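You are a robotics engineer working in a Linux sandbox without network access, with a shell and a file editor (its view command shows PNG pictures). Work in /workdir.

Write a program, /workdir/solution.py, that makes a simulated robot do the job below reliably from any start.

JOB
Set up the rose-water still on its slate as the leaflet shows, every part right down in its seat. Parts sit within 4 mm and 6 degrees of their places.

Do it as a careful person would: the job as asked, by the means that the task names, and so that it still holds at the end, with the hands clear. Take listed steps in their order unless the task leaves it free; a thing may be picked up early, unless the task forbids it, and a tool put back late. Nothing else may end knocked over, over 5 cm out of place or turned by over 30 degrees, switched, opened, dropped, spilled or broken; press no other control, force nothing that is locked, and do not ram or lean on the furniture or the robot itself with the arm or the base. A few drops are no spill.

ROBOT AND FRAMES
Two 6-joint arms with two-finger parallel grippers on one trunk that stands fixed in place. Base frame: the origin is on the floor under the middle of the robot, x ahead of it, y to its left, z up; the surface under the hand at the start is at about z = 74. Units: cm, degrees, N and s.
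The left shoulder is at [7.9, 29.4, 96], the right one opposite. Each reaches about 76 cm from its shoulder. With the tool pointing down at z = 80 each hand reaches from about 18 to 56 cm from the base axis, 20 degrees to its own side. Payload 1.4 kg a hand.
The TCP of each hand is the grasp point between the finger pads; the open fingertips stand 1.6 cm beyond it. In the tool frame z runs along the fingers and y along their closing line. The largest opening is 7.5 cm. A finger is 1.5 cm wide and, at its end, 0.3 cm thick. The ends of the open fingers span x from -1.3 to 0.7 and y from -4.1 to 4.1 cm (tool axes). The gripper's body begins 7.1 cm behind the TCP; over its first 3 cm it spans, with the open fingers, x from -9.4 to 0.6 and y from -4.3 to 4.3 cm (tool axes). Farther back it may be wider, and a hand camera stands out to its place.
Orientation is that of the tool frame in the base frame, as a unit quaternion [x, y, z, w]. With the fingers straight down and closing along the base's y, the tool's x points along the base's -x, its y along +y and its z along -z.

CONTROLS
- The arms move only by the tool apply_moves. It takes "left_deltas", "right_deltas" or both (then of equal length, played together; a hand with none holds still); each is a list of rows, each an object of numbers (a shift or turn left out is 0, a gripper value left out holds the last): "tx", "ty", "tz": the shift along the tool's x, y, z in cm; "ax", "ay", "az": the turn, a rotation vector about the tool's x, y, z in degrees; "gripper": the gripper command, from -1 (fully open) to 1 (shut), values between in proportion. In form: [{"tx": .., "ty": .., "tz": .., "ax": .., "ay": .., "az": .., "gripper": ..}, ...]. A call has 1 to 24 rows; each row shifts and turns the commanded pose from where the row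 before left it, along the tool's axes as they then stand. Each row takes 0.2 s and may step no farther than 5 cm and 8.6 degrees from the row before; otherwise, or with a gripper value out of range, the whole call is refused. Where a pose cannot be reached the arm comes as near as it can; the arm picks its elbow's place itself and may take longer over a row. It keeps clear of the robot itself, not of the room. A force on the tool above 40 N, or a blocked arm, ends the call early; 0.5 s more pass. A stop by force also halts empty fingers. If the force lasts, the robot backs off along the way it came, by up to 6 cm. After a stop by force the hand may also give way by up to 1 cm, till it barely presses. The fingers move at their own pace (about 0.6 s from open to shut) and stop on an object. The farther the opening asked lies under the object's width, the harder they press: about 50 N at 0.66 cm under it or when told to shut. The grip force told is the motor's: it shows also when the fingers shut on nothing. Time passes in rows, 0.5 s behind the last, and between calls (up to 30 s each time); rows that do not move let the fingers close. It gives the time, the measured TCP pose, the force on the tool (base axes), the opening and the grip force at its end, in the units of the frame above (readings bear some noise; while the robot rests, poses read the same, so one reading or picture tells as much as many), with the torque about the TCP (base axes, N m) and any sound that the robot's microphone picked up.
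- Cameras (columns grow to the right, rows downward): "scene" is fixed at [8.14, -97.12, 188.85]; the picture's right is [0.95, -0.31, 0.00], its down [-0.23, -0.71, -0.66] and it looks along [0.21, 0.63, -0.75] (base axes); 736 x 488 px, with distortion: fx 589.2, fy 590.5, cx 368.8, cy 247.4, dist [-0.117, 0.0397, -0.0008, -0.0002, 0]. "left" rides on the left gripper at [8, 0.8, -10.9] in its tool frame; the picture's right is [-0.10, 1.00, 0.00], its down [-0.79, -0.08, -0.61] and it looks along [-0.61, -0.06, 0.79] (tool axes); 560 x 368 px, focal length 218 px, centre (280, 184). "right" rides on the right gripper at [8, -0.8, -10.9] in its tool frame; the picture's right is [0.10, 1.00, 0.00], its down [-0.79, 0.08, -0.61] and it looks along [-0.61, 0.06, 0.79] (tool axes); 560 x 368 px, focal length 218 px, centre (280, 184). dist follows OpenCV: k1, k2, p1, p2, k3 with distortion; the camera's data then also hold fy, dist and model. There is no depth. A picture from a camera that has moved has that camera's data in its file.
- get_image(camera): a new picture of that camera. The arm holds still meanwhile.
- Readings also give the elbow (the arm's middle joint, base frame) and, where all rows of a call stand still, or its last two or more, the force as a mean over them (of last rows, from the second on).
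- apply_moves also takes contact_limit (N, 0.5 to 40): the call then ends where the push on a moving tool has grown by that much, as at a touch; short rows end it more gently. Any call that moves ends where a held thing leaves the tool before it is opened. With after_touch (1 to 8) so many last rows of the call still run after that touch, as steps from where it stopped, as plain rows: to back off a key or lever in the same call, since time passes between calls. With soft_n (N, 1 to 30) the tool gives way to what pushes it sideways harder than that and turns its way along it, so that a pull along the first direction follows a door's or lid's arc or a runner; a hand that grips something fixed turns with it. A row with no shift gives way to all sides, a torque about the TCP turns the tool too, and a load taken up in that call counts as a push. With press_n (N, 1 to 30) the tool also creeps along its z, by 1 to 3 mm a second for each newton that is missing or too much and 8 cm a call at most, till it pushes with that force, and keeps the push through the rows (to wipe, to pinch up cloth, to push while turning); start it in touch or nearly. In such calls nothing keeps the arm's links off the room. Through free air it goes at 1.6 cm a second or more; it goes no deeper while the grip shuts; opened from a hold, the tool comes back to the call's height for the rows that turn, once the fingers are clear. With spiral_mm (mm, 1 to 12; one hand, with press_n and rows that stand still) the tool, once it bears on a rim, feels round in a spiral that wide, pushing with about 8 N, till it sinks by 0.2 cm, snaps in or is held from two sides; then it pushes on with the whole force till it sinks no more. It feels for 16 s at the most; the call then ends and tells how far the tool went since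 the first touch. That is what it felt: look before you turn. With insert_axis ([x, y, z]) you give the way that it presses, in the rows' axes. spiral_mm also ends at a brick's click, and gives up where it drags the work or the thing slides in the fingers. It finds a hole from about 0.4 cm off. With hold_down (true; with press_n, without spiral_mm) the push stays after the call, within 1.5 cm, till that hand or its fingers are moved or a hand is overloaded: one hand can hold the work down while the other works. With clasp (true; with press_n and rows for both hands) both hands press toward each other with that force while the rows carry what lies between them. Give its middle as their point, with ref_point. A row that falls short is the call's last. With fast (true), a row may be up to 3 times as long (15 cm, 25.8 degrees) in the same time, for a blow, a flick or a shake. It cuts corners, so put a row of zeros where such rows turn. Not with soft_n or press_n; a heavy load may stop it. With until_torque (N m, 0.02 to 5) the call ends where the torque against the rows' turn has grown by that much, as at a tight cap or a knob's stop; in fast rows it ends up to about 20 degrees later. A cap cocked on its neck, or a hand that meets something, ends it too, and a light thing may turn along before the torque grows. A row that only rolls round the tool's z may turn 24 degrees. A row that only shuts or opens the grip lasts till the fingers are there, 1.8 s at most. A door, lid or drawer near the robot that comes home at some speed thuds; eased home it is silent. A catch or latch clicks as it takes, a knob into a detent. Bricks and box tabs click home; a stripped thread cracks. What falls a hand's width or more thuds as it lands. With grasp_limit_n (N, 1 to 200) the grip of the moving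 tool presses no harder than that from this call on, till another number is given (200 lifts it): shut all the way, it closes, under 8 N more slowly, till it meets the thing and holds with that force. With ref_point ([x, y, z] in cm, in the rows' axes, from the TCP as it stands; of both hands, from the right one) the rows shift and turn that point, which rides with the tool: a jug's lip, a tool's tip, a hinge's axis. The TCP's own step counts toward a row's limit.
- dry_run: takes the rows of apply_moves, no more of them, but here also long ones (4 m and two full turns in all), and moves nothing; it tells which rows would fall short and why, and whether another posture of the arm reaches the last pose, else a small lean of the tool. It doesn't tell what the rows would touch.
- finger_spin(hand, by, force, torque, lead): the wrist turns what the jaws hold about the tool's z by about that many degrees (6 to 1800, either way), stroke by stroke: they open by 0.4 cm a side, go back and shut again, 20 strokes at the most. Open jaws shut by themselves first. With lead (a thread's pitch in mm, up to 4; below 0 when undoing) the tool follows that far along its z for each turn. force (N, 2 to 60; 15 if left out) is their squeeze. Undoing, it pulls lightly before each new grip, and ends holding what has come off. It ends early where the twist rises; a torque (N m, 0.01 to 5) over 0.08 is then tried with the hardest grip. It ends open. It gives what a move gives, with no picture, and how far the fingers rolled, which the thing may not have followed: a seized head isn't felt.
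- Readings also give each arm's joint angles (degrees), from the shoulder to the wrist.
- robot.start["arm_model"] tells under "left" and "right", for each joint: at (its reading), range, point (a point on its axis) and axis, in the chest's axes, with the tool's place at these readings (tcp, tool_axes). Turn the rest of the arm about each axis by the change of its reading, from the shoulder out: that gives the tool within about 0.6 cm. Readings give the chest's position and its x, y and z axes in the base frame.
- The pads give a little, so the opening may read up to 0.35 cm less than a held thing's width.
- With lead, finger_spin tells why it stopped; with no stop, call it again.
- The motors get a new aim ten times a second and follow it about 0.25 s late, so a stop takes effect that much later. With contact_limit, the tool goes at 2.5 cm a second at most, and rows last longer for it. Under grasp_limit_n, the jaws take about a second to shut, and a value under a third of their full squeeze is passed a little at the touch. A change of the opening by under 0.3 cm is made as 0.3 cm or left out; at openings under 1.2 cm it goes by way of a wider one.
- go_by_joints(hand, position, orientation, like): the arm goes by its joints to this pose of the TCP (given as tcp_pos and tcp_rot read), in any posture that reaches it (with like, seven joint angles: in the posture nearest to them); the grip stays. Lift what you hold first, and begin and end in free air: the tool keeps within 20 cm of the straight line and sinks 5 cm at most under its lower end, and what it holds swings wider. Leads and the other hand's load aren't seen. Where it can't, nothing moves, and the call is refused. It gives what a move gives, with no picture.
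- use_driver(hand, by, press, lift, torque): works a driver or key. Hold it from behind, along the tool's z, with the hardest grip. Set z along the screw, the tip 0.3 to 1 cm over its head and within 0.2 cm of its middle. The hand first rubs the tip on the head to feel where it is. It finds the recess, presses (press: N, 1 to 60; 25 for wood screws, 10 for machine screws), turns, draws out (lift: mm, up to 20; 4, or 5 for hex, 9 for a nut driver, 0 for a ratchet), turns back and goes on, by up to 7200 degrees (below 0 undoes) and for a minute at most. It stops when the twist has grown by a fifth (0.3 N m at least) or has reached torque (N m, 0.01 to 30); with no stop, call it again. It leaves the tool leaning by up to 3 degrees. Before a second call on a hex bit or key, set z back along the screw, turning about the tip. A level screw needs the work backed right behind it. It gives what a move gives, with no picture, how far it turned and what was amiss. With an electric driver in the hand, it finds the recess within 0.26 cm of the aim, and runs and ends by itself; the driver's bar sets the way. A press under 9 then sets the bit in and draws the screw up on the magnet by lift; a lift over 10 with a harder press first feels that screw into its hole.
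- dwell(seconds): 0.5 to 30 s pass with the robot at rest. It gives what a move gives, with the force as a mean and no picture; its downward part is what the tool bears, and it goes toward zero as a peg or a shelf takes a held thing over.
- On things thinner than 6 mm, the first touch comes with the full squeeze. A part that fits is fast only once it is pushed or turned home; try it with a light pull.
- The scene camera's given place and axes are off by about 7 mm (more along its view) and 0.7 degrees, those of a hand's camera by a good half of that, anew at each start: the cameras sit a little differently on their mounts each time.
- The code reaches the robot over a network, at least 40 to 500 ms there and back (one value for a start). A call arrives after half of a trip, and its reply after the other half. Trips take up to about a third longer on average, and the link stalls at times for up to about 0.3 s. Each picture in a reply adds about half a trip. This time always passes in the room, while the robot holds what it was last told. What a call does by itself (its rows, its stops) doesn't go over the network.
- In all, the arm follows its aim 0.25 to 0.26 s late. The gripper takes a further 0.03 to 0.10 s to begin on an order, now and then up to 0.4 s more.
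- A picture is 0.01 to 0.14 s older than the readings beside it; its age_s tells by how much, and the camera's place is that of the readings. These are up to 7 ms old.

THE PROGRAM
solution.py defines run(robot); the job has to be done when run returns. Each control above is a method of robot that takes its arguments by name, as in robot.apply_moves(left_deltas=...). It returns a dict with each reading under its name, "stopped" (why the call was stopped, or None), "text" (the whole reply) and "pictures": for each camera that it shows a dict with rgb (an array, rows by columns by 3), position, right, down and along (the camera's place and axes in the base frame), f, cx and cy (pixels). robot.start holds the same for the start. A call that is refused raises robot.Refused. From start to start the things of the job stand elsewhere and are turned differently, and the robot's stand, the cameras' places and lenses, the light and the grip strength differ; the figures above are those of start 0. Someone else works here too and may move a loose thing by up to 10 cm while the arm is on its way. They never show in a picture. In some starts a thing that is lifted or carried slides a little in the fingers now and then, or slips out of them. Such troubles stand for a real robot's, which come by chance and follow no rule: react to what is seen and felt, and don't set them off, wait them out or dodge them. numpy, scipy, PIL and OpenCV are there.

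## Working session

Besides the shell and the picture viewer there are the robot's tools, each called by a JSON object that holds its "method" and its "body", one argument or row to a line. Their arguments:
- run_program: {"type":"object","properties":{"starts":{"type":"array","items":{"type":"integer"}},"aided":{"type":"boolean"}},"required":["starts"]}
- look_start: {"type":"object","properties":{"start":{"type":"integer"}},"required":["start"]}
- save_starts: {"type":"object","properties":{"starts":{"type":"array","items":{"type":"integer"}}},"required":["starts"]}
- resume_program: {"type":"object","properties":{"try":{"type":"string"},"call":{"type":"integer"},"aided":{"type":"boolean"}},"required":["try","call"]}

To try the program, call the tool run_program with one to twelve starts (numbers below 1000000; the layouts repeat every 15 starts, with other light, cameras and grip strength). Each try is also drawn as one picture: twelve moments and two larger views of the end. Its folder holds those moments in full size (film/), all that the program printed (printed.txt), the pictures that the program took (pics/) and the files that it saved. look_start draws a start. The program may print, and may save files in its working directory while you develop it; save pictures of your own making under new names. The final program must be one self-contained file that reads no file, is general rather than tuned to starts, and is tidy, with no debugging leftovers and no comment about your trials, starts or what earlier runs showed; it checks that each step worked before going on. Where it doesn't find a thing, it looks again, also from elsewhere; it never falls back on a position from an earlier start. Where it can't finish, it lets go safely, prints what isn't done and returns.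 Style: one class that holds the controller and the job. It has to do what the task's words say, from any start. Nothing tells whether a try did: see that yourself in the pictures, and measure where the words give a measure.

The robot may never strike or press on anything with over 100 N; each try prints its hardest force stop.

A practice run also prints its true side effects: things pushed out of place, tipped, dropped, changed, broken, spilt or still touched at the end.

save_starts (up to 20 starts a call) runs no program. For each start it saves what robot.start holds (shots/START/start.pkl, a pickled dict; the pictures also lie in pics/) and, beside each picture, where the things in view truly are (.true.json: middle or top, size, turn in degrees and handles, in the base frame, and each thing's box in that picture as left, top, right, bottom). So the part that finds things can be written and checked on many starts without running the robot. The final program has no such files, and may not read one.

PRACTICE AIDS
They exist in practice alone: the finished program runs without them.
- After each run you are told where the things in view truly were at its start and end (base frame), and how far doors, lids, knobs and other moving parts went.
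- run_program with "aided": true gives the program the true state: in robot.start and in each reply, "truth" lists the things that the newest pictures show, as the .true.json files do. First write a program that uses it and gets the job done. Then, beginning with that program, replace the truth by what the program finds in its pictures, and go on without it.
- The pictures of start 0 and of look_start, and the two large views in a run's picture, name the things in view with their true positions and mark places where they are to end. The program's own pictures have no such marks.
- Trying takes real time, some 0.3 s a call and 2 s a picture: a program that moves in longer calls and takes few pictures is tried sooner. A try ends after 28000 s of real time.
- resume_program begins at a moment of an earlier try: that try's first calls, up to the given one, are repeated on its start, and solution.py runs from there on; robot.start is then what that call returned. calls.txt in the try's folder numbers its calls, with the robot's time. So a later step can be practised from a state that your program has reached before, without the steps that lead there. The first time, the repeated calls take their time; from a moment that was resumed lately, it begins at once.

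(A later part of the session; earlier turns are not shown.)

```bash
cd /workdir && ls && wc -l src/*.py && cat src/k_job.py
```

```text
__pycache__
ba.py
build.py
calib.py
cams005.pkl
colours.pkl
dev.py
devjob.py
devrun.py
ed.py
ex1.py
exlib.py
exp.py
geo.py
guard.pkl
kin.py
lay.py
models0.py
models1.py
o1.txt
o2.txt
old
pics
pl.py
poses005.pkl
runs
shots
sm.py
solution.py
src
start0
still.py
t1.out
t1.py
t10.py
t11.py
t12.py
t13.py
t14.py
t15.py
t16.py
t17.py
t18.py
t19.py
t2.py
t20.py
t21.py
t22.py
t23.py
t24.py
t25.py
t26.py
t27.py
t28.py
t29.py
t3.py
t30.py
t31.py
t32.py
t33.py
t34.py
t35.py
t36.py
t37.py
t38.py
t39.py
t4.py
t40.py
t41.py
t42.py
t43.py
t44.py
t45.py
t46.py
t47.py
t48.py
t49.py
t5.py
t50.py
t51.py
t52.py
t53.py
t54.py
t55.py
t56.py
t57.py
t58.py
t59.py
t6.py
t60.py
t61.py
t7.py
t8.py
t9.py
unused.py
v
vw.py
   232 src/a_geo.py
    84 src/b_models.py
    86 src/c_arm.py
   233 src/d_image.py
   166 src/e_grips.py
   147 src/f_class.py
   182 src/g_see.py
   304 src/h_find.py
   405 src/i_plan.py
   103 src/j_move.py
   304 src/k_job.py
     3 src/z_run.py
  2249 total

    # ------------------------------------------------------------------------------------------------ handling

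    def take(self, thing, plan):
        """Brings the open hand up to a part under its own camera and closes it."""
        arm = plan.arm
        self.open_to(arm, opening(plan.gap))
        self.travel(arm, self.joints_for(arm, pose(APPROACH * plan.way) @ self.place(thing) @ plan.grip))
        self.slacken(thing, 1)
        start = self.hand(arm)
        try:
            for far in (2, 0, 0, 0):
                self.confirm(thing, arm)
                for stray in self.strays():
                    raise Setback(f'the {stray.name} isn\'t where it was')
                goal = self.place(thing) @ plan.grip
                if norm((self.hand(arm) - goal)[:3, 3]) < 0.25:
                    break
                self.glide(arm, pose(far * plan.way) @ goal, 0.6)
            self.send(arm, [{'gripper': 1.0}], grasp_limit_n=SQUEEZE.get(thing.name, 45) * (0.4 if plan.rough else 1))
            if abs(arm.width + 0.1 - plan.gap) > 0.5 + 0.9 * plan.rough:
                thing.misses = 2
                raise Setback(f'the fingers missed the {thing.name}')
        except Setback:
            self.withdraw(arm, plan.gap, start)
            raise
        arm.gap = min(plan.gap, arm.width + 0.4)

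    def pick(self, thing, plan):
        self.park(self.other(plan.arm))
        self.take(thing, plan)
        self.hand_over(thing, plan.arm)
        self.glide(plan.arm, pose(plan.rise * Z) @ self.hand(plan.arm), 0.8)
        self.check_hold(thing)

    def pass_on(self, thing, plan):
        """Has the other hand take a held part over in the air and seat it."""
        giver = thing.holder
        if giver is not plan.arm:
            self.travel(giver, self.joints_for(giver, plan.target @ inv(thing.T)))
            self.check_hold(thing)
            self.take(thing, plan)
            self.hand_over(thing, plan.arm)
            self.withdraw(giver, giver.gap, self.hand(giver) @ pose(-APPROACH * Z))
            self.check_hold(thing)
            self.park(giver)
        self.insert(thing)

    def withdraw(self, arm, gap, T):
        """Takes the strain off the joints, opens the fingers and draws the hand back to the pose T."""
        self.drive(arm, [arm.q - np.clip(arm.q - arm.aim, arm.lag @ [1, -0.5], arm.lag @ [1, 0.5])])
        self.open_to(arm, opening(gap))
        self.glide(arm, T, 0.7)

    def release(self, thing, way):
        arm = thing.holder
        self.hand_over(thing, None)
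        self.withdraw(arm, arm.gap, pose(APPROACH * way) @ self.hand(arm))

    def check_hold(self, thing):
        """Measures anew how a thing sits in the fingers."""
        if thing.holder.width < thing.holder.gap - 0.8:
            raise Setback(f'the {thing.name} has slipped out')
        self.slacken(thing, 1)
        self.confirm(thing, thing.holder)

    def watch(self, helper, target, hands):
        """Puts the free hand's camera where it sees a place from across the view of the hand that works there."""
        arm = self.other(helper)
        others = np.vstack([self.other_balls(helper), *self.balls(arm, self.postures(arm, hands), 7, arm.held)[:, ::2]])
        across = target - (hands[0] @ arm.mount)[:3, 3]
        self.open_to(helper, 0.4)
        for q in self.viewpoints(helper, target, [32, 22, 45, 58], [21, 26, 32, 40, 50], others, across)[:6]:
            path = self.route(helper, q)
            if path is not None:
                return self.follow(helper, path)

    def offset(self, thing):
        return (self.place(thing) - self.seat_pose(thing.name))[:3, 3]

    def insert(self, thing):
        """Takes a held part over its seat, feels it into each mouth, lets it down and lets go."""
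        arm, step = thing.holder, STEPS[thing.name]
        helper, way = self.other(arm), self.delivery(thing, self.seat_pose(thing.name), step.clear)
        if not way:
            raise Setback(f'the {thing.name} can\'t be seated as it is held')

        def hand(height):
            return pose(height * Z) @ self.seat_pose(thing.name) @ way.spin @ inv(thing.T)

        def behold():
            self.slacken(thing, 0.25)
            for name in step.bearers:
                self.loosen(self.things[name], sigmas([0.03, 0.03, 0.003], 0.1) * (name != SLATE))
            self.confirm(thing, arm, helper)
            for base in self.shaken(thing):
                self.glide(arm, hand(step.clear), 0.5)
                raise Setback(f'the {base.name} seems to have left its seat')
            return self.offset(thing)

        self.travel(arm, self.joints_for(arm, hand(step.clear)))
        self.check_hold(thing)
        top = step.mouths[0]
        self.watch(helper, self.seat_pose(thing.name)[:3, 3] + top * Z, [hand(0), hand(top + 1.7)])
        self.confirm(thing, helper)
        for mouth in step.mouths:
            for _ in range(4):
                self.glide(arm, hand(mouth + 1.7), 0.5)
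                self.glide(arm, hand(mouth + 0.8), 0.3)
                behold()
                self.glide(arm, hand(mouth + 0.3), 0.2)
                low = hand(mouth - 0.25)
                self.glide(arm, low, 0.15, PUSH)
                for radius in RUBS:
                    if self.offset(thing)[2] > mouth - 0.35:
                        circle = pose(radius * ring(10)[np.arange(11) % 10]) @ low
                        self.follow(arm, self.postures(arm, circle), [PUSH] * len(circle))
                if behold()[2] < mouth - 0.3:
                    break
            else:
                self.glide(arm, hand(step.clear), 0.5)
                raise Setback(f'the {thing.name} won\'t go into its seat')
        centring = (self.seat_pose(thing.name, ideal=True) - self.seat_pose(thing.name))[:3, 3] * [1, 1, 0]
        self.glide(arm, pose(centring.clip(-0.2, 0.2)) @ hand(-0.05), 0.2, PUSH)
        self.release(thing, way.exit)
        self.put(thing, self.seat_pose(thing.name) @ way.spin, sigmas([0.15, 0.15, 0.3], [1.7, 1.7, 2.5]))
        self.confirm(thing, arm, helper)
        if not self.sits(thing):
            raise Setback(f'the {thing.name} doesn\'t sit right')

    def set_down(self, thing, T):
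        """Lays a held part on the table at the pose T."""
        arm, way = thing.holder, self.delivery(thing, T, LIFT)
        if not way:
            raise Setback(f'the {thing.name} can\'t be laid down as it is held')
        self.park(self.other(arm))
        self.travel(arm, self.joints_for(arm, pose(LIFT * Z) @ T @ way.spin @ inv(thing.T)))
        if thing.misses < 2:
            self.check_hold(thing)
        for height, speed, push in ((1, 0.6, None), (-0.1, 0.25, PUSH)):
            self.glide(arm, pose(height * Z) @ T @ way.spin @ inv(thing.T), speed, push)
        self.release(thing, way.exit)
        self.put(thing, pose((T - thing.T)[2, 3] * Z) @ thing.T, self.standing(T, 0.4))
        self.confirm(thing, arm)

    def put_aside(self, thing):
        """Lays a held part down wherever its grip allows; if need be, it lets go just over the table."""
        spots = sorted(self.spots(thing, True, self.world()), key=lambda spot: spot.cost + 3 * (not spot.steady))
        for T in (pose(height * Z) @ spot.T for height in (0, 0.8, 2) for spot in spots):
            if self.delivery(thing, T, LIFT):
                return self.set_down(thing, T)
        raise Setback(f'there is nowhere to lay the {thing.name} down')

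    def shove(self, rest, plan):
        """Pushes a rest along the table with a fingertip; the soft arm trails, so the push is measured and added to."""
        arm, start = plan.arm, inv(rest.T) @ plan.T
        self.park(self.other(arm))
        self.open_to(arm, 7.5)
        self.travel(arm, self.joints_for(arm, pose(APPROACH * Z) @ plan.T))
        for height in (2.5, 0):
            self.confirm(rest, arm)
            self.glide(arm, pose(height * Z) @ rest.T @ start, 0.6)
        self.shoved, goal, end = True, self.hand(arm), rest.T[:3, 3] + SHOVE * plan.way
        for _ in range(4):
            short, before = (end - rest.T[:3, 3]) @ plan.way, self.hand(arm)
            if short > 0.3:
                goal = pose(short * plan.way) @ goal
                self.glide(arm, goal, 0.3, PUSH)
                went = (self.hand(arm) - before)[:3, 3] @ plan.way
                self.put(rest, pose(0.8 * went * plan.way) @ rest.T, self.standing(rest.T, 0.6))
                self.confirm(rest, arm)
        for shift in (-plan.way, APPROACH * Z):
            self.glide(arm, pose(shift) @ self.hand(arm), 0.6)

    def recover(self, thing):
        """After a setback, finds out whether the hand still holds a part; if it can't tell how, it lays it down."""
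        arm = thing.holder
        self.read(self.robot.dwell(seconds=0.5))
        try:
            self.check_hold(thing)
        except Setback:
            thing.misses = 2
            if arm.width > 0.35:
                return self.put_aside(thing)
            self.hand_over(thing, None)
            self.lose(thing)

    # ------------------------------------------------------------------------------------------------ the steps

    def sits(self, thing):
        """Whether a part is right down in its seat all round, and turned as it should be."""
        step, off = STEPS[thing.name], inv(self.seat_pose(thing.name)) @ thing.T
        risen = (carry(off, thing.body.cloud) - thing.body.cloud)[:, 2].max()
        askew = abs(np.angle((off[0, 0] + 1j * off[1, 0]) ** step.turns, deg=True)) / max(step.turns, 1)
        aside = norm(carry(off, [step.mouths[0] * Z])[0, :2])
        return -0.6 < risen < 0.42 and aside < 0.6 and max(askew, angle(off[:3, 2], Z)) < 4.5

    def stand(self, thing):
        """Takes a seated part to stand upright on its base, which the pictures tell less exactly."""
        seat, misses = self.seat_pose(thing.name), thing.misses
        x, y = (inv(seat) @ thing.T)[:2, 0]
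        self.put(thing, seat @ spin(np.degrees(np.arctan2(y, x))), sigmas([0.15, 0.15, 0.1], [0.4, 0.4, 1.5]))
        thing.misses = misses

    def bearers(self, thing):
        return [self.things[name] for name in STEPS[thing.name].bearers if name in self.seated]

    def shaken(self, thing):
        """The seated parts that are to bear this one, if pictures keep failing to show them in their seats."""
        return [base for base in self.bearers(thing) if base.misses > 4]

    def plan(self, thing, early):
        """A part's next move: to its seat if one grip will do, else to a spot for a new grip.

        Before its turn a part is moved only if the still, as it grows, would put it out of reach.
        """
        name, world = thing.name, self.world_before(thing.name)
        direct = self.transfer(name, (thing.T, self.rise(thing)), (self.seat_pose(name), STEPS[name].clear), world)
        if direct and direct.cost < 6:
            return None if early else direct
        staged = self.staging(thing, world, world)
        best = staged if not direct or staged and staged.total < direct.cost else direct
        if early:
            return None if best and best.cost < 6 else self.staging(thing, self.world(), world)
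        if name == PIPE or not best:
            best = self.relay(thing, world) or best
        return best or self.staging(thing, world, world, leaning=True)

    def last_resort(self, thing):
        """A makeshift grip on a part; if the drilled rest hems the part in, that is first shoved off, but only once."""
        pinch, rest = self.pinch(thing, self.world()), self.things[DRILLED]
        if rest.T is not None and not self.shoved and self.clearance(thing, thing.T, {DRILLED: rest.T}, 0) < 4:
            plan = self.clearing(thing, rest, pinch.cost - 4 if pinch else np.inf)
            if plan:
                self.shove(rest, plan)
                self.slacken(thing, 2)
                self.confirm(thing, plan.arm)
                return self.plan(thing, False) or self.pinch(thing, self.world())
        return pinch

    def move(self, thing, early=False):
        """Seats a part, or only brings it within reach for later; tries again after setbacks.

        If a part that is to bear it has left its seat, that part counts as not seated again and this one waits.
        """
        snags = blanks = 0
        for _ in range(15):
            try:
                if thing.holder:
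                    self.recover(thing)
                if not thing.holder:
                    self.find_lost(None if early else thing)
                    if thing.T is None:
                        break
                    if not early and not self.shaken(thing) and self.sits(thing):
                        self.stand(thing)
                        return self.seated.append(thing.name)
                    if self.shaken(thing) and norm(self.offset(thing)) > 4:
                        return self.seated.remove(self.shaken(thing)[0].name)
                    plan, snags = self.plan(thing, early) or not early and self.last_resort(thing), 0
                    if not plan:
                        blanks += 1
                        if early or blanks > 2:
                            break
                        thing.misses = 2
                        raise Setback(f'no grip suits the {thing.name} as it seems to lie')
                    self.pick(thing, plan)
                (self.put_aside if snags > 1 or self.shaken(thing) else plan.finish)(thing)
                if early:
                    return
            except Setback as setback:
                print(f'Setback: {setback}.')
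                snags += 1
                for base in self.bearers(thing):
                    self.stand(base)
        if not early or thing.holder:
            raise Setback(f'the {thing.name} could not be {"found" if thing.T is None else "seated"}')

    def stand_back(self):
        """Lays down what is still held and takes both hands away."""
        for arm in self.arms:
            try:
                if arm.held:
                    self.put_aside(arm.held)
                self.park(arm)
            except Setback as setback:
                print(f'Setback: {setback}.')

    def undone(self):
        return [name for name in STEPS if name not in self.seated]

    def work(self):
        try:
            self.survey()
            for name in STEPS:
                self.move(self.things[name], early=True)
            for _ in range(len(STEPS) + 6):
                for name in self.undone()[:1]:
                    self.move(self.things[name])
        except Exception as trouble:
            print(f'Giving up: {trouble}.')
        self.stand_back()
        print('Not seated: ' + ', '.join(self.undone()) + '.' if self.undone() else 'The still is set up.')
```

```bash
cd /workdir && cat src/g_see.py src/h_find.py
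```

```text
    # ------------------------------------------------------------------------------------------------- seeing

    def shoot(self, arm):
        """A new view from a hand's camera."""
        picture = self.robot.get_image(camera=arm.name)['pictures'][arm.name]
        q = backward(arm, self.camera_reading(picture) @ inv(arm.mount))
        arm.q = arm.q if np.isnan(q).any() else q
        rgb = np.asarray(picture['rgb'])
        return Record(arm=arm, q={a.name: a.q for a in self.arms}, width={a.name: a.width for a in self.arms},
                      f=picture['f'], middle=np.array([picture['cx'], picture['cy']]) - 0.5, rgb=rgb,
                      size=np.array(rgb.shape[1::-1]), tones=tones(rgb), maps={}, support={}, wander=0)

    def stage(self, view):
        """All that the view's camera may see: the pose of each from the camera, and its twists for the state."""
        hands = {arm.name: self.hand_link(arm, view.q[arm.name]) for arm in self.arms}
        mount_at = slice(view.arm.at.stop - 6, view.arm.at.stop)
        view.T, A_camera = self.linked(hands[view.arm.name], view.arm.mount, mount_at)
        links = {}
        for name, (T, A) in hands.items():
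            for side, body in self.fingers.items():
                links[name, side] = body, T @ pose(Y * side * view.width[name] / 2), A
            links[name, 0] = self.palm, T, A
        for name, thing in self.things.items():
            if thing.T is not None:
                parent = hands[thing.holder.name] if thing.holder else self.parent_link(None)
                links[name] = thing.body, *self.linked(parent, thing.T, thing.at)
        return {key: Record(key=key, body=body, T=inv(view.T) @ T, A=adjoint(inv(T)) @ (A - A_camera))
                for key, (body, T, A) in links.items()}

    def hidden(self, view, items, points):
        """Which points, given from the camera, are out of the picture or behind something."""
        out = ~in_frame(view, points)
        other = self.other(view.arm)
        balls = self.balls(other, view.q[other.name], view.width[other.name])[FINGER_BALLS:]
        centres, far = carry(inv(view.T), balls[:, :3]), norm(points, axis=1, keepdims=True)
        along = np.clip(points @ centres.T / far, 0, far)
        out |= ((centres ** 2).sum(1) - 2 * along * (points @ centres.T / far) + along ** 2 < balls[:, 3] ** 2).any(1)
        for item in items.values():
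            centre = middle(item, item.T)
            along = np.clip(points @ centre / far[:, 0], 0, far[:, 0])
            aside = norm(points * along[:, None] / far - centre, axis=1)
            live = np.flatnonzero(~out & (aside < item.body.radius + 0.2))
            if len(live):
                back = inv(item.T)
                out[live] = blocked(item.body, back[:3, 3], carry(back, points[live]))
        return out

    def show_edges(self, view, items, only=None):
        """Gives each item the edge points that it shows in the view; returns the items that show enough."""
        drawn = []
        for item in items.values():
            centre = middle(item, item.T)
            aside = angle(centre, Z) - np.degrees(np.arcsin(min(item.body.radius / norm(centre), 1)))
            if aside < 57 and (item.key == only if only else item.body is not self.palm and item.key != LEAFLET):
                edges = outline(item.body, inv(item.T)[:3, 3])
                item.edges = edges[np.arange(len(edges)) * 0.618 % 1 < 32 / norm(centre)]
                drawn.append(item)
        if not drawn:
            return []
        out = self.hidden(view, items, np.vstack([carry(item.T, item.edges[:, :3]) for item in drawn]))
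        for item, gone in zip(drawn, np.split(out, np.cumsum([len(item.edges) for item in drawn]))):
            item.edges = item.edges[~gone]
        return [item for item in drawn if len(item.edges) >= 12]

    def line_up(self, view):
        """Moves the state roughly onto the picture wherever it is too unsure for matching edge by edge."""
        kept = self.P
        shown = self.show_edges(view, self.stage(view))
        groups = {}
        for item in shown:
            thing = self.things.get(item.key)
            loose = thing and (thing.holder or thing.name in view.doubted)
            groups.setdefault(item.key if loose else item.key[0] if thing is None else 'table', []).append(item)
        for key in sorted(groups, key=lambda key: (key != view.arm.name, key != 'table')):
            now = self.stage(view)
            lead = now[max(groups[key], key=lambda item: len(item.edges)).key]
            offsets = [inv(lead.T) @ now[item.key].T for item in groups[key]]
            edges = np.vstack([np.c_[carry(T, item.edges[:, :3]), item.edges[:, 3:] @ T[:3, :3].T]
                               for T, item in zip(offsets, groups[key])])
            covariance = lead.A @ self.P @ lead.A.T
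            J = pixel_slopes(view, lead.T, edges[:, :3], edge_normals(view, lead.T, edges)[1])
            if ((J @ covariance) * J).sum(1).mean() > 1 and len(edges) >= 30:
                found = match_edges([(view, lead.T, edges)], covariance * 1.5, self.rng)
                self.learn(lead.A, found, sigmas(0.01, 0.03))
        self.P = kept

    def absorb(self, view, doubted=()):
        """Updates the state from a view's edges, and notes how well each thing in it is borne out."""
        for arm in self.arms:
            T = forward(arm, view.q[arm.name])[0]
            travel = untwist(inv(arm.seen_at) @ T)
            memory = np.exp(-norm(travel[:3]) / 25 - norm(travel[3:]))
            at = np.arange(len(self.x))[arm.at][WANDER]
            self.x[at] *= memory
            self.P[at] *= memory
            self.P[:, at] *= memory
            self.P[np.ix_(at, at)] += (1 - memory ** 2) * ARM_ERRORS[3]
            arm.seen_at = T
        prior, view.doubted = self.x.copy(), doubted
        self.line_up(view)
        shown = self.show_edges(view, self.stage(view))
        for item in shown:
            item.near, item.slack = trace(view, item.T, item.edges), np.zeros(6)
        for blur in (1.5, 1.5, 1.2, 1, 0.8, 0.8, 0.7, 0.7):
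            now, info, pull = self.stage(view), np.zeros_like(self.P), np.zeros_like(self.x)
            for item in shown:
                item.T, item.A = now[item.key].T, now[item.key].A
                self.weigh_edges(view, item, blur)
                info += item.A.T @ item.info @ item.A
                pull += item.A.T @ item.pull
            P = np.linalg.solve(np.eye(len(self.x)) + self.P @ info, self.P)
            step = prior + P @ (pull + info @ (self.x - prior)) - self.x
            self.x = self.x + step
            for item in shown:
                item.slack = item.play @ (item.pull - item.info @ item.A @ step)
        self.P = (P + P.T) / 2
        self.settle_state()
        view.wander = self.x[view.arm.at][WANDER].copy()
        view.support = {item.key: Record(share=item.support, length=item.near.share.sum(),
                                         far=np.median(norm(carry(item.T, item.edges[:, :3]), axis=1)))
                        for item in shown}
        return view

    @staticmethod
    def weigh_edges(view, item, blur):
        """What an item's edges say about its pose from the camera, allowing for faults of its model."""
        T = item.T @ twist(item.slack)
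        weight, error, J = edge_errors(view, T, item.near, blur)
        item.support = weight.sum() / item.near.share.sum()
        weight *= 0.6 * np.clip((item.support - 0.3) / 0.15, 0, 1)
        info = J.T @ (J * weight[:, None])
        centre = item.edges[:, :3].mean(0)
        ray, size = inv(T)[:3, 3] - centre, 0.5 + norm(item.edges[:, :3].std(0))
        play = sigmas(0.015 + 0.0012 * norm(ray), 2 / size)
        play[:3, :3] += np.outer(ray, ray) * ((0.025 + 0.0008 * norm(ray)) / size) ** 2
        item.play = adjoint(pose(centre)) @ play @ adjoint(pose(centre)).T
        soften = inv(np.eye(6) + info @ item.play)
        item.info, item.pull = soften @ info, soften @ (J.T @ (weight * error) + info @ item.slack)

    def tally(self, support):
        """Counts for each thing how often in a row it hasn't been where it should be."""
        for name, seen in support.items():
            if name in self.things and seen.length > 20 and seen.far > 8 and not 0.33 < seen.share < 0.45:
                plain = seen.share < 0.2 and seen.length > 50
                self.things[name].misses = self.things[name].misses + 1 + plain if seen.share < 0.4 else 0

    def look(self, arm):
        view = self.absorb(self.shoot(arm))
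        self.tally(view.support)
        return view

    def slacken(self, thing, scale):
        """Allows for a thing having slid in the fingers or on what it stands on."""
        if thing.holder:
            about = adjoint(inv(thing.T))
            slack = about @ sigmas([0.25, 0.08, 0.25], [1.5, 4, 1.5]) @ about.T
        else:
            slack = self.standing(thing.T, 0.2) + (scale > 1) * sigmas(0.06, 1.5)
        self.loosen(thing, slack * scale ** 2)

    def confirm(self, thing, *arms):
        """Looks at a thing, which has to be about where it is thought to be; a poor fit is tried with more slack."""
        views, before, fits = [self.shoot(arm) for arm in arms], self.belief(), []
        for scale, order in ((0, 1), (2, 1), (4, -1)):
            self.believe(before)
            self.slacken(thing, scale)
            for arm in arms:
                self.jolt(arm, scale / 3)
            supports = [self.absorb(view, [thing.name]).support for view in views[::order]]
            seen = [s[thing.name] for s in supports if thing.name in s] or [Record(share=0.5, length=1)]
            share = np.average([s.share for s in seen], weights=[s.length ** 0.5 for s in seen])
            fits.append(Record(merit=share - 0.02 * scale, belief=self.belief(), supports=supports))
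            if all(s.share > 0.56 - 1.2 / s.length for s in seen):
                break
        best = max(fits, key=lambda fit: fit.merit)
        self.believe(best.belief if best.merit > 0.37 else before)
        for support in best.supports:
            self.tally(support)
        if best.merit <= 0.37:
            thing.misses = 2
            raise Setback(f'the {thing.name} isn\'t where it was')
        return best
    # ------------------------------------------------------------------------------------------------ finding

    def prepare(self, view):
        """Gives a view its colours against the table's, and weights for the pixels that nothing known explains."""
        kept, self.x = self.x, self.x.copy()
        self.x[view.arm.at][WANDER] = view.wander
        view.items, self.x = self.stage(view), kept
        if not hasattr(view, 'tint'):
            points = carry(inv(view.T), grid(np.arange(32, 85, 1.5), np.arange(-62, 63, 1.5), [TABLE]))
            points = points[~self.hidden(view, view.items, points)]
            if len(points) > 150:
                view.arm.table.append(np.median(sample(view.rgb, project(view, points)), axis=0))
            view.tint = tint(view.rgb, np.median(view.arm.table, axis=0))
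        solids, rests, slate, rings = np.zeros((4, *view.rgb.shape[:2]), np.float32)
        for key, item in view.items.items():
            for shell in item.body.shells:
                points = carry(item.T, shell)
                pixels = project(view, points[points[:, 2] > 1]).round().clip(-9999, 9999).astype(np.int32)
                if len(pixels) > 2:
                    mask = {SLATE: slate, DRILLED: rests, STEPPED: rests}.get(key, solids)
                    cv2.fillConvexPoly(mask, cv2.convexHull(pixels), 1)
            if key == SLATE:
                points = carry(item.T, item.body.skin[item.body.paint == 'brass', :3])
                rings[tuple(project(view, points[in_frame(view, points)]).round().astype(int).T[::-1])] = 1
        if self.inland is not None:
            top = np.float32(self.inland.reshape(FIELD_SIZE) > 0)
            solids = np.maximum(solids, 1 - cv2.warpPerspective(top, cell_pixels(view, 0), view.rgb.shape[1::-1]))
        solids, rests, slate = (cv2.dilate(mask, np.ones((3, 3))) for mask in (solids, rests, slate))
        view.open = (1 - solids) * (1 - rests)
        view.explained = np.max([solids, rests * paint_share(view, 'wood'), slate * paint_share(view, 'slate'),
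                                 cv2.dilate(rings, np.ones((7, 7)))], axis=0)

    def sights(self, thing, T, views, most=5):
        """The best views of a thing at the pose T, each with the thing's pose from the camera and its edges."""
        sights = []
        centre = middle(thing, T)
        for view in sorted(views, key=lambda view: norm(view.T[:3, 3] - centre)):
            item = Record(key=thing.name, body=thing.body, T=inv(view.T) @ T)
            if len(sights) < most and self.show_edges(view, {**view.items, thing.name: item}, thing.name):
                sights.append((view, item.T, item.edges))
        return sights

    def rate(self, thing, T, views):
        """The share of a thing's edges at the pose T that the views bear out, each within its own small error."""
        found, length = 0, 15
        for sight in self.sights(thing, T, views):
            fit = polish([sight], sigmas(0.003 * norm(sight[1][:3, 3]), 0.1), np.zeros(6))
            found, length = found + fit.merit, length + fit.length
        return found / length

    def refine(self, thing, T, views, shift, free):
        """The pose near T at which a thing's edges fit the views best; unless it is free it stays as it rests."""
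        swing = min(45 / thing.body.radius, 9)
        frame = adjoint(pose(thing.body.centre, T[:3, :3].T))
        yaw = 1 if abs(T[2, 2]) > 0.99 and thing.name not in UNROUND else swing
        play = sigmas(shift / 2, 1.3 * swing) if free else sigmas([shift, shift, 0.15], [0.7, 0.7, yaw])
        covariance = frame @ play @ frame.T
        for scale in (1, 0.4, 0.1) if free else (1, 0.1):
            sights = self.sights(thing, T, views)
            if sights:
                T = T @ twist(match_edges(sights, covariance * scale, self.rng, 700, 1))
        return T

    def lying(self, thing, views, allowed, fallen):
        """Likely poses of a thing on the bare table by its colours, each with its merit."""
        poses = table_poses(thing, fallen)
        tall = 1 if thing.name == LEAFLET else max(carry(T, thing.body.cloud)[:, 2].max() for T in poses)
        volume = paint_volume(views, set(thing.body.paint), int(tall / CELL) + 3)
        fits = np.array([paint_fit(volume, thing.body, T) for T in poses]) * allowed
        least, most = (0.35, 30) if fallen and thing.name in STEPS else (0.5, 6 if thing.name in TIPPY else 3)
        least, guesses = max(0.08, least * fits.max()), []
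        while len(guesses) < most and fits.max() > least:
            k, i, j = np.unravel_index(fits.argmax(), fits.shape)
            guesses.append((fits.max(), pose([*(FIELD_CORNER + CELL * np.array([i, j])), TABLE]) @ poses[k]))
            alike = [angle(T[:3, 2], poses[k][:3, 2]) < 50 for T in poses]
            fits[alike, max(i - 6, 0):i + 7, max(j - 6, 0):j + 7] = 0
        return guesses

    def leaning(self, thing, views):
        """Likely poses of a thing on or against others by its colours, each with its merit."""
        volume, world = paint_volume(views, set(thing.body.paint), 44), self.world()
        cells = np.argwhere((volume > 0.25) & (self.inland.reshape(FIELD_SIZE) > 0))
        seeds = CELLS[0] + CELL * cells[:, [1, 2, 0]]
        room = self.free_space(seeds, world, table=0)
        volume[tuple(cells[room < -0.2].T)] = -0.5
        seeds, guesses = seeds[(room > 0) & (room < 3)], []
        poses, merits = tumble_fit(volume, thing.body, seeds, self.rng) if len(seeds) else ([], np.zeros(0))
        for i in np.argsort(-merits)[:(merits > 0.1).sum()]:
            alike = [norm(middle(thing, T) - middle(thing, poses[i])) < 2.5 and angle(T[:3, 2], poses[i][:3, 2]) < 25
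                     for _, T in guesses]
            if len(guesses) < 12 and not any(alike) and -0.8 < self.clearance(thing, poses[i], world, 0) < 1:
                guesses.append((merits[i], poses[i]))
        return guesses

    def clearance(self, thing, T, world, table=TABLE):
        return self.free_space(carry(T, thing.body.cloud[::3]), world, table=table).min()

    def sunk(self, thing, T):
        """The pose T, moved straight down or up till the thing just bears on what is under it."""
        world, T = self.world(thing.name), pose(Z) @ T
        for _ in range(25):
            T = pose(-(self.clearance(thing, T, world) + 0.05).clip(0, 3) * Z) @ T
        return T

    def guesses(self, thing, views, allowed, fallen):
        """Poses worth trying for a thing, each with its merit and whether the thing is free to tilt there."""
        homes = [self.things[rest].T @ seat for name, rest, seat in STANDS
                 if name == thing.name and self.things[rest].T is not None]
        guesses = [(0.4, T, False) for T in homes]
        if fallen or not homes:
            guesses += [(merit, T, False) for merit, T in self.lying(thing, views, allowed, fallen)]
        if fallen and thing.name in STEPS:
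            guesses += [(merit, T, True) for merit, T in self.leaning(thing, views)]
            if STEPS[thing.name].base in self.seated + [SLATE] and self.things[SLATE].T is not None:
                guesses.append((0.3, self.seat_pose(thing.name), True))
        if thing.name in self.lost:
            leans = [np.zeros(3)] + list(0.4 * ring(6)) * (thing.name in STEPS)
            guesses += [(0.3, self.sunk(thing, self.lost[thing.name] @ twist(np.r_[0, 0, 0, lean], thing.body.centre)),
                         thing.name in STEPS) for lean in leans]
        return guesses

    def offers(self, thing, guesses, views):
        """Each guess fitted to the views and rated, if there is room for it; it ranks lower upside down."""
        for merit, T, free in guesses:
            T = self.refine(thing, T, views, 0.8 + 0.04 * thing.body.radius, free)
            if thing.name in UNROUND:
                spins = T @ spin(np.array(UNROUND[thing.name][1]))
                T = self.refine(thing, max(spins, key=lambda T: self.rate(thing, T, views)), views, 0.25, free)
            if self.has_room(thing, T) and not (free and self.clearance(thing, T, self.world()) > 0.5):
                rating = self.rate(thing, T, views) - 0.02 * (1 - T[2, 2]) - 0.03 * free
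                yield Record(thing=thing, T=T, place=middle(thing, T), merit=merit, rating=rating,
                             rank=rating + 0.3 * merit - 0.1 * (T[2, 2] < -0.9))

    def search(self, things, views, fallen=False):
        """The poses that views offer for things, one for each place, the best borne out first."""
        def best(offers):
            return [offer for offer in sorted(offers, key=lambda offer: -offer.rank) if not any(
                rival.thing is offer.thing and rival.rank > offer.rank and norm(rival.place - offer.place) < 2
                for rival in offers)]

        for view in views:
            self.prepare(view)
        allowed = (self.inland > 1.2) & (CELLS[:, 0] < 87) & (self.free_space(CELLS + Z, self.world()) > 0)
        found = []
        for thing in things:
            guesses = self.guesses(thing, views, allowed.reshape(FIELD_SIZE), fallen)
            offers = best(list(self.offers(thing, guesses, views)))
            for near in offers[:3 * (fallen and thing.body.radius < 4)]:
                turned = [pose([*(near.place - middle(thing, T))[:2], TABLE]) @ T for T in table_poses(thing, fallen)]
                offers += self.offers(thing, [(near.merit, T, False) for T in turned], views)
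            found += offers
        return best(found)

    def has_room(self, thing, T):
        return self.clearance(thing, T, self.world(*[rest for name, rest, _ in STANDS if name == thing.name])) > -0.6

    def accept(self, offer, least):
        """Gives a missing thing an offered pose if that is borne out so well and there is room for it."""
        thing = offer.thing
        if thing.T is None and offer.rating > least and self.has_room(thing, offer.T):
            self.put(thing, offer.T, self.standing(offer.T, 0.3))
            self.lost.pop(thing.name, None)

    @staticmethod
    def standing(T, shift):
        """The covariance of a thing that rests at about the pose T."""
        flat = adjoint(pose(R=T[:3, :3].T))
        upright = T[2, 2] > 0.995 and T[2, 3] < TABLE + 0.4
        return flat @ sigmas([shift, shift, 0.03 if upright else 0.1], [0.15, 0.15, 3] if upright else 2.5) @ flat.T

    def anchor(self, views):
        """Finds the slate while the cameras' true poses are still unknown; tells whether that worked."""
        slate, tries = self.things[SLATE], []
        for view in views:
            self.prepare(view)
            tries += [(merit, view, T) for merit, T in self.lying(slate, [view], True, False)[:1]]
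        before, results = self.belief(), [(0.15, self.belief())]
        for _, view, T in sorted(tries, key=lambda t: -t[0])[:3]:
            for flip in (0, 180):
                self.believe(before)
                self.put(slate, T @ spin(flip), sigmas([7, 7, 0.02], [0.05, 0.05, 5]))
                item = self.stage(view)[SLATE]
                self.learn(skew(unit(inv(item.T)[:3, 3])) @ item.A[:3], np.zeros(3), np.eye(3))
                same_arm = [view] + [other for _, other, _ in tries if other.arm is view.arm][:2]
                seen = [s for s in (self.absorb(other).support.get(SLATE) for other in same_arm) if s]
                borne = sum((s.share - 0.3) * s.length for s in seen) / sum([s.length for s in seen], 100)
                results.append((borne, self.belief()))
        self.believe(max(results, key=lambda result: result[0])[1])
        return slate.T is not None

    def reconcile(self, views):
        """Works out the arms' errors and the things' poses anew from the views, starting from what is known."""
        self.P = block_diag(*[0.25 * part for part in ARM_ERRORS] * 2, np.zeros((len(self.x) - 60,) * 2))
        for thing in self.things.values():
            if thing.T is not None:
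                self.put(thing, thing.T, self.standing(thing.T, 0.5))
        for view in sorted(views, key=lambda v: -sum(s.length for key, s in v.support.items() if key in self.things)):
            self.absorb(view)

    def take_stock(self, views):
        """Finds what isn't known yet in the views, the large things first."""
        if self.things[SLATE].T is None:
            if not self.anchor(views):
                return
            slate = self.things[SLATE].T[:3, 3]
            for view in sorted(views, key=lambda view: angle(view.T[:3, 2], slate - view.T[:3, 3])):
                self.prepare(self.absorb(view))
            self.inland = table_top(views, self.things[SLATE].T[:3, :3])
        for names in ROUNDS + [list(self.things)]:
            wanted = [self.things[name] for name in names if self.things[name].T is None]
            if wanted:
                for offer in self.search(wanted, views):
                    self.accept(offer, 0.4)
                if names is ROUNDS[1] or names is ROUNDS[-1]:
                    self.reconcile(views)

    def inspect(self, target, count, elevations, distances):
        """Views of a place from several sides."""
        views = []
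        for arm in sorted((arm for arm in self.arms if not arm.held), key=lambda arm: norm(arm.root - target)):
            if len(views) < count:
                self.park(self.other(arm))
                self.open_to(arm, 0.4)
                for q in self.viewpoints(arm, target, elevations, distances, self.other_balls(arm))[:60]:
                    eye = (self.posture(arm, q)[0] @ arm.mount)[:3, 3]
                    if len(views) < count and all(angle(eye - target, view.T[:3, 3] - target) > 20 for view in views):
                        path = self.route(arm, q)
                        if path is not None:
                            self.follow(arm, path)
                            views.append(self.look(arm))
        return views

    def missing(self):
        return [t for name, t in self.things.items() if t.T is None and (name in STEPS or name in self.lost)]

    def strays(self):
        """The loose things that pictures have failed to show in their places."""
        return [thing for name, thing in self.things.items()
                if thing.T is not None and thing.misses > 1 and not thing.holder and name not in self.seated + [SLATE]]

    def sweep(self, swerve):
        """Views of the whole table from both hands."""
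        views = []
        for arm in self.arms:
            self.park(self.other(arm))
            self.open_to(arm, 0.4)
            for heading, *spot in SURVEY:
                self.travel(arm, self.around_root(arm, heading + swerve, *spot))
                views.append(self.shoot(arm) if self.inland is None else self.look(arm))
        return views

    def survey(self):
        """Looks over the whole table, and again from elsewhere for what that doesn't show."""
        views = []
        for swerve in (0, 9):
            if self.inland is None:
                views += self.sweep(swerve)
                self.take_stock(views)
        if self.inland is None:
            raise Setback('the slate is nowhere to be seen')
        self.comb(views, [None])

    def comb(self, views, places):
        """Looks round some places, then all over the table, and closely at what is likely, till nothing is missing.

        The place None stands for a sweep of the whole table, unless there are views and no other places.
        """
        tried = []
        for place in places + list(grid([72, 45], [-30, 30, 0, -55, 55], [TABLE])):
            if not self.missing():
                return
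            if place is not None:
                views += self.inspect(np.r_[place[:2], TABLE + 2], 4, [58, 45, 70], [30, 36, 44])
            elif len(places) > 1 or not views:
                views += self.sweep(0)
            for again in (True, True, False):
                offers = self.search(self.missing(), views, fallen=True)
                for offer in offers:
                    inspected = any(norm(offer.place - near) < 4 for near in tried)
                    self.accept(offer, 0.58 if not inspected else 0.44 if offer.rank < 0.5 else 0.37)
                likely = [offer.place for offer in offers if offer.thing.T is None and offer.rating > 0.15
                          and all(norm(offer.place - near) > 4 for near in tried)]
                if not (likely and again):
                    break
                tried.append(likely[0])
                views += self.inspect(likely[0], 3, [50, 35, 65, 80], [19, 23, 28, 36])

    def lose(self, thing):
        self.lost[thing.name], thing.T = thing.T, None

    def find_lost(self, wanted):
        """Looks for the things that aren't where they were, once all has come to rest, and for a missing wanted one."""
        for attempt in range(4):
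            strays = self.strays()
            if not strays and (wanted is None or wanted.T is not None or attempt > 1):
                return
            for thing in strays:
                self.lose(thing)
            self.robot.dwell(seconds=10)
            places = np.array([middle(self.things[name], T) for name, T in self.lost.items()]).reshape(-1, 3)
            self.comb([], list(places[spread(places * [1, 1, 0], 15)]) + [None])
            for name in set(self.lost) - set(STEPS):
                self.put(self.things[name], self.lost.pop(name), sigmas(0.3, 1))
```

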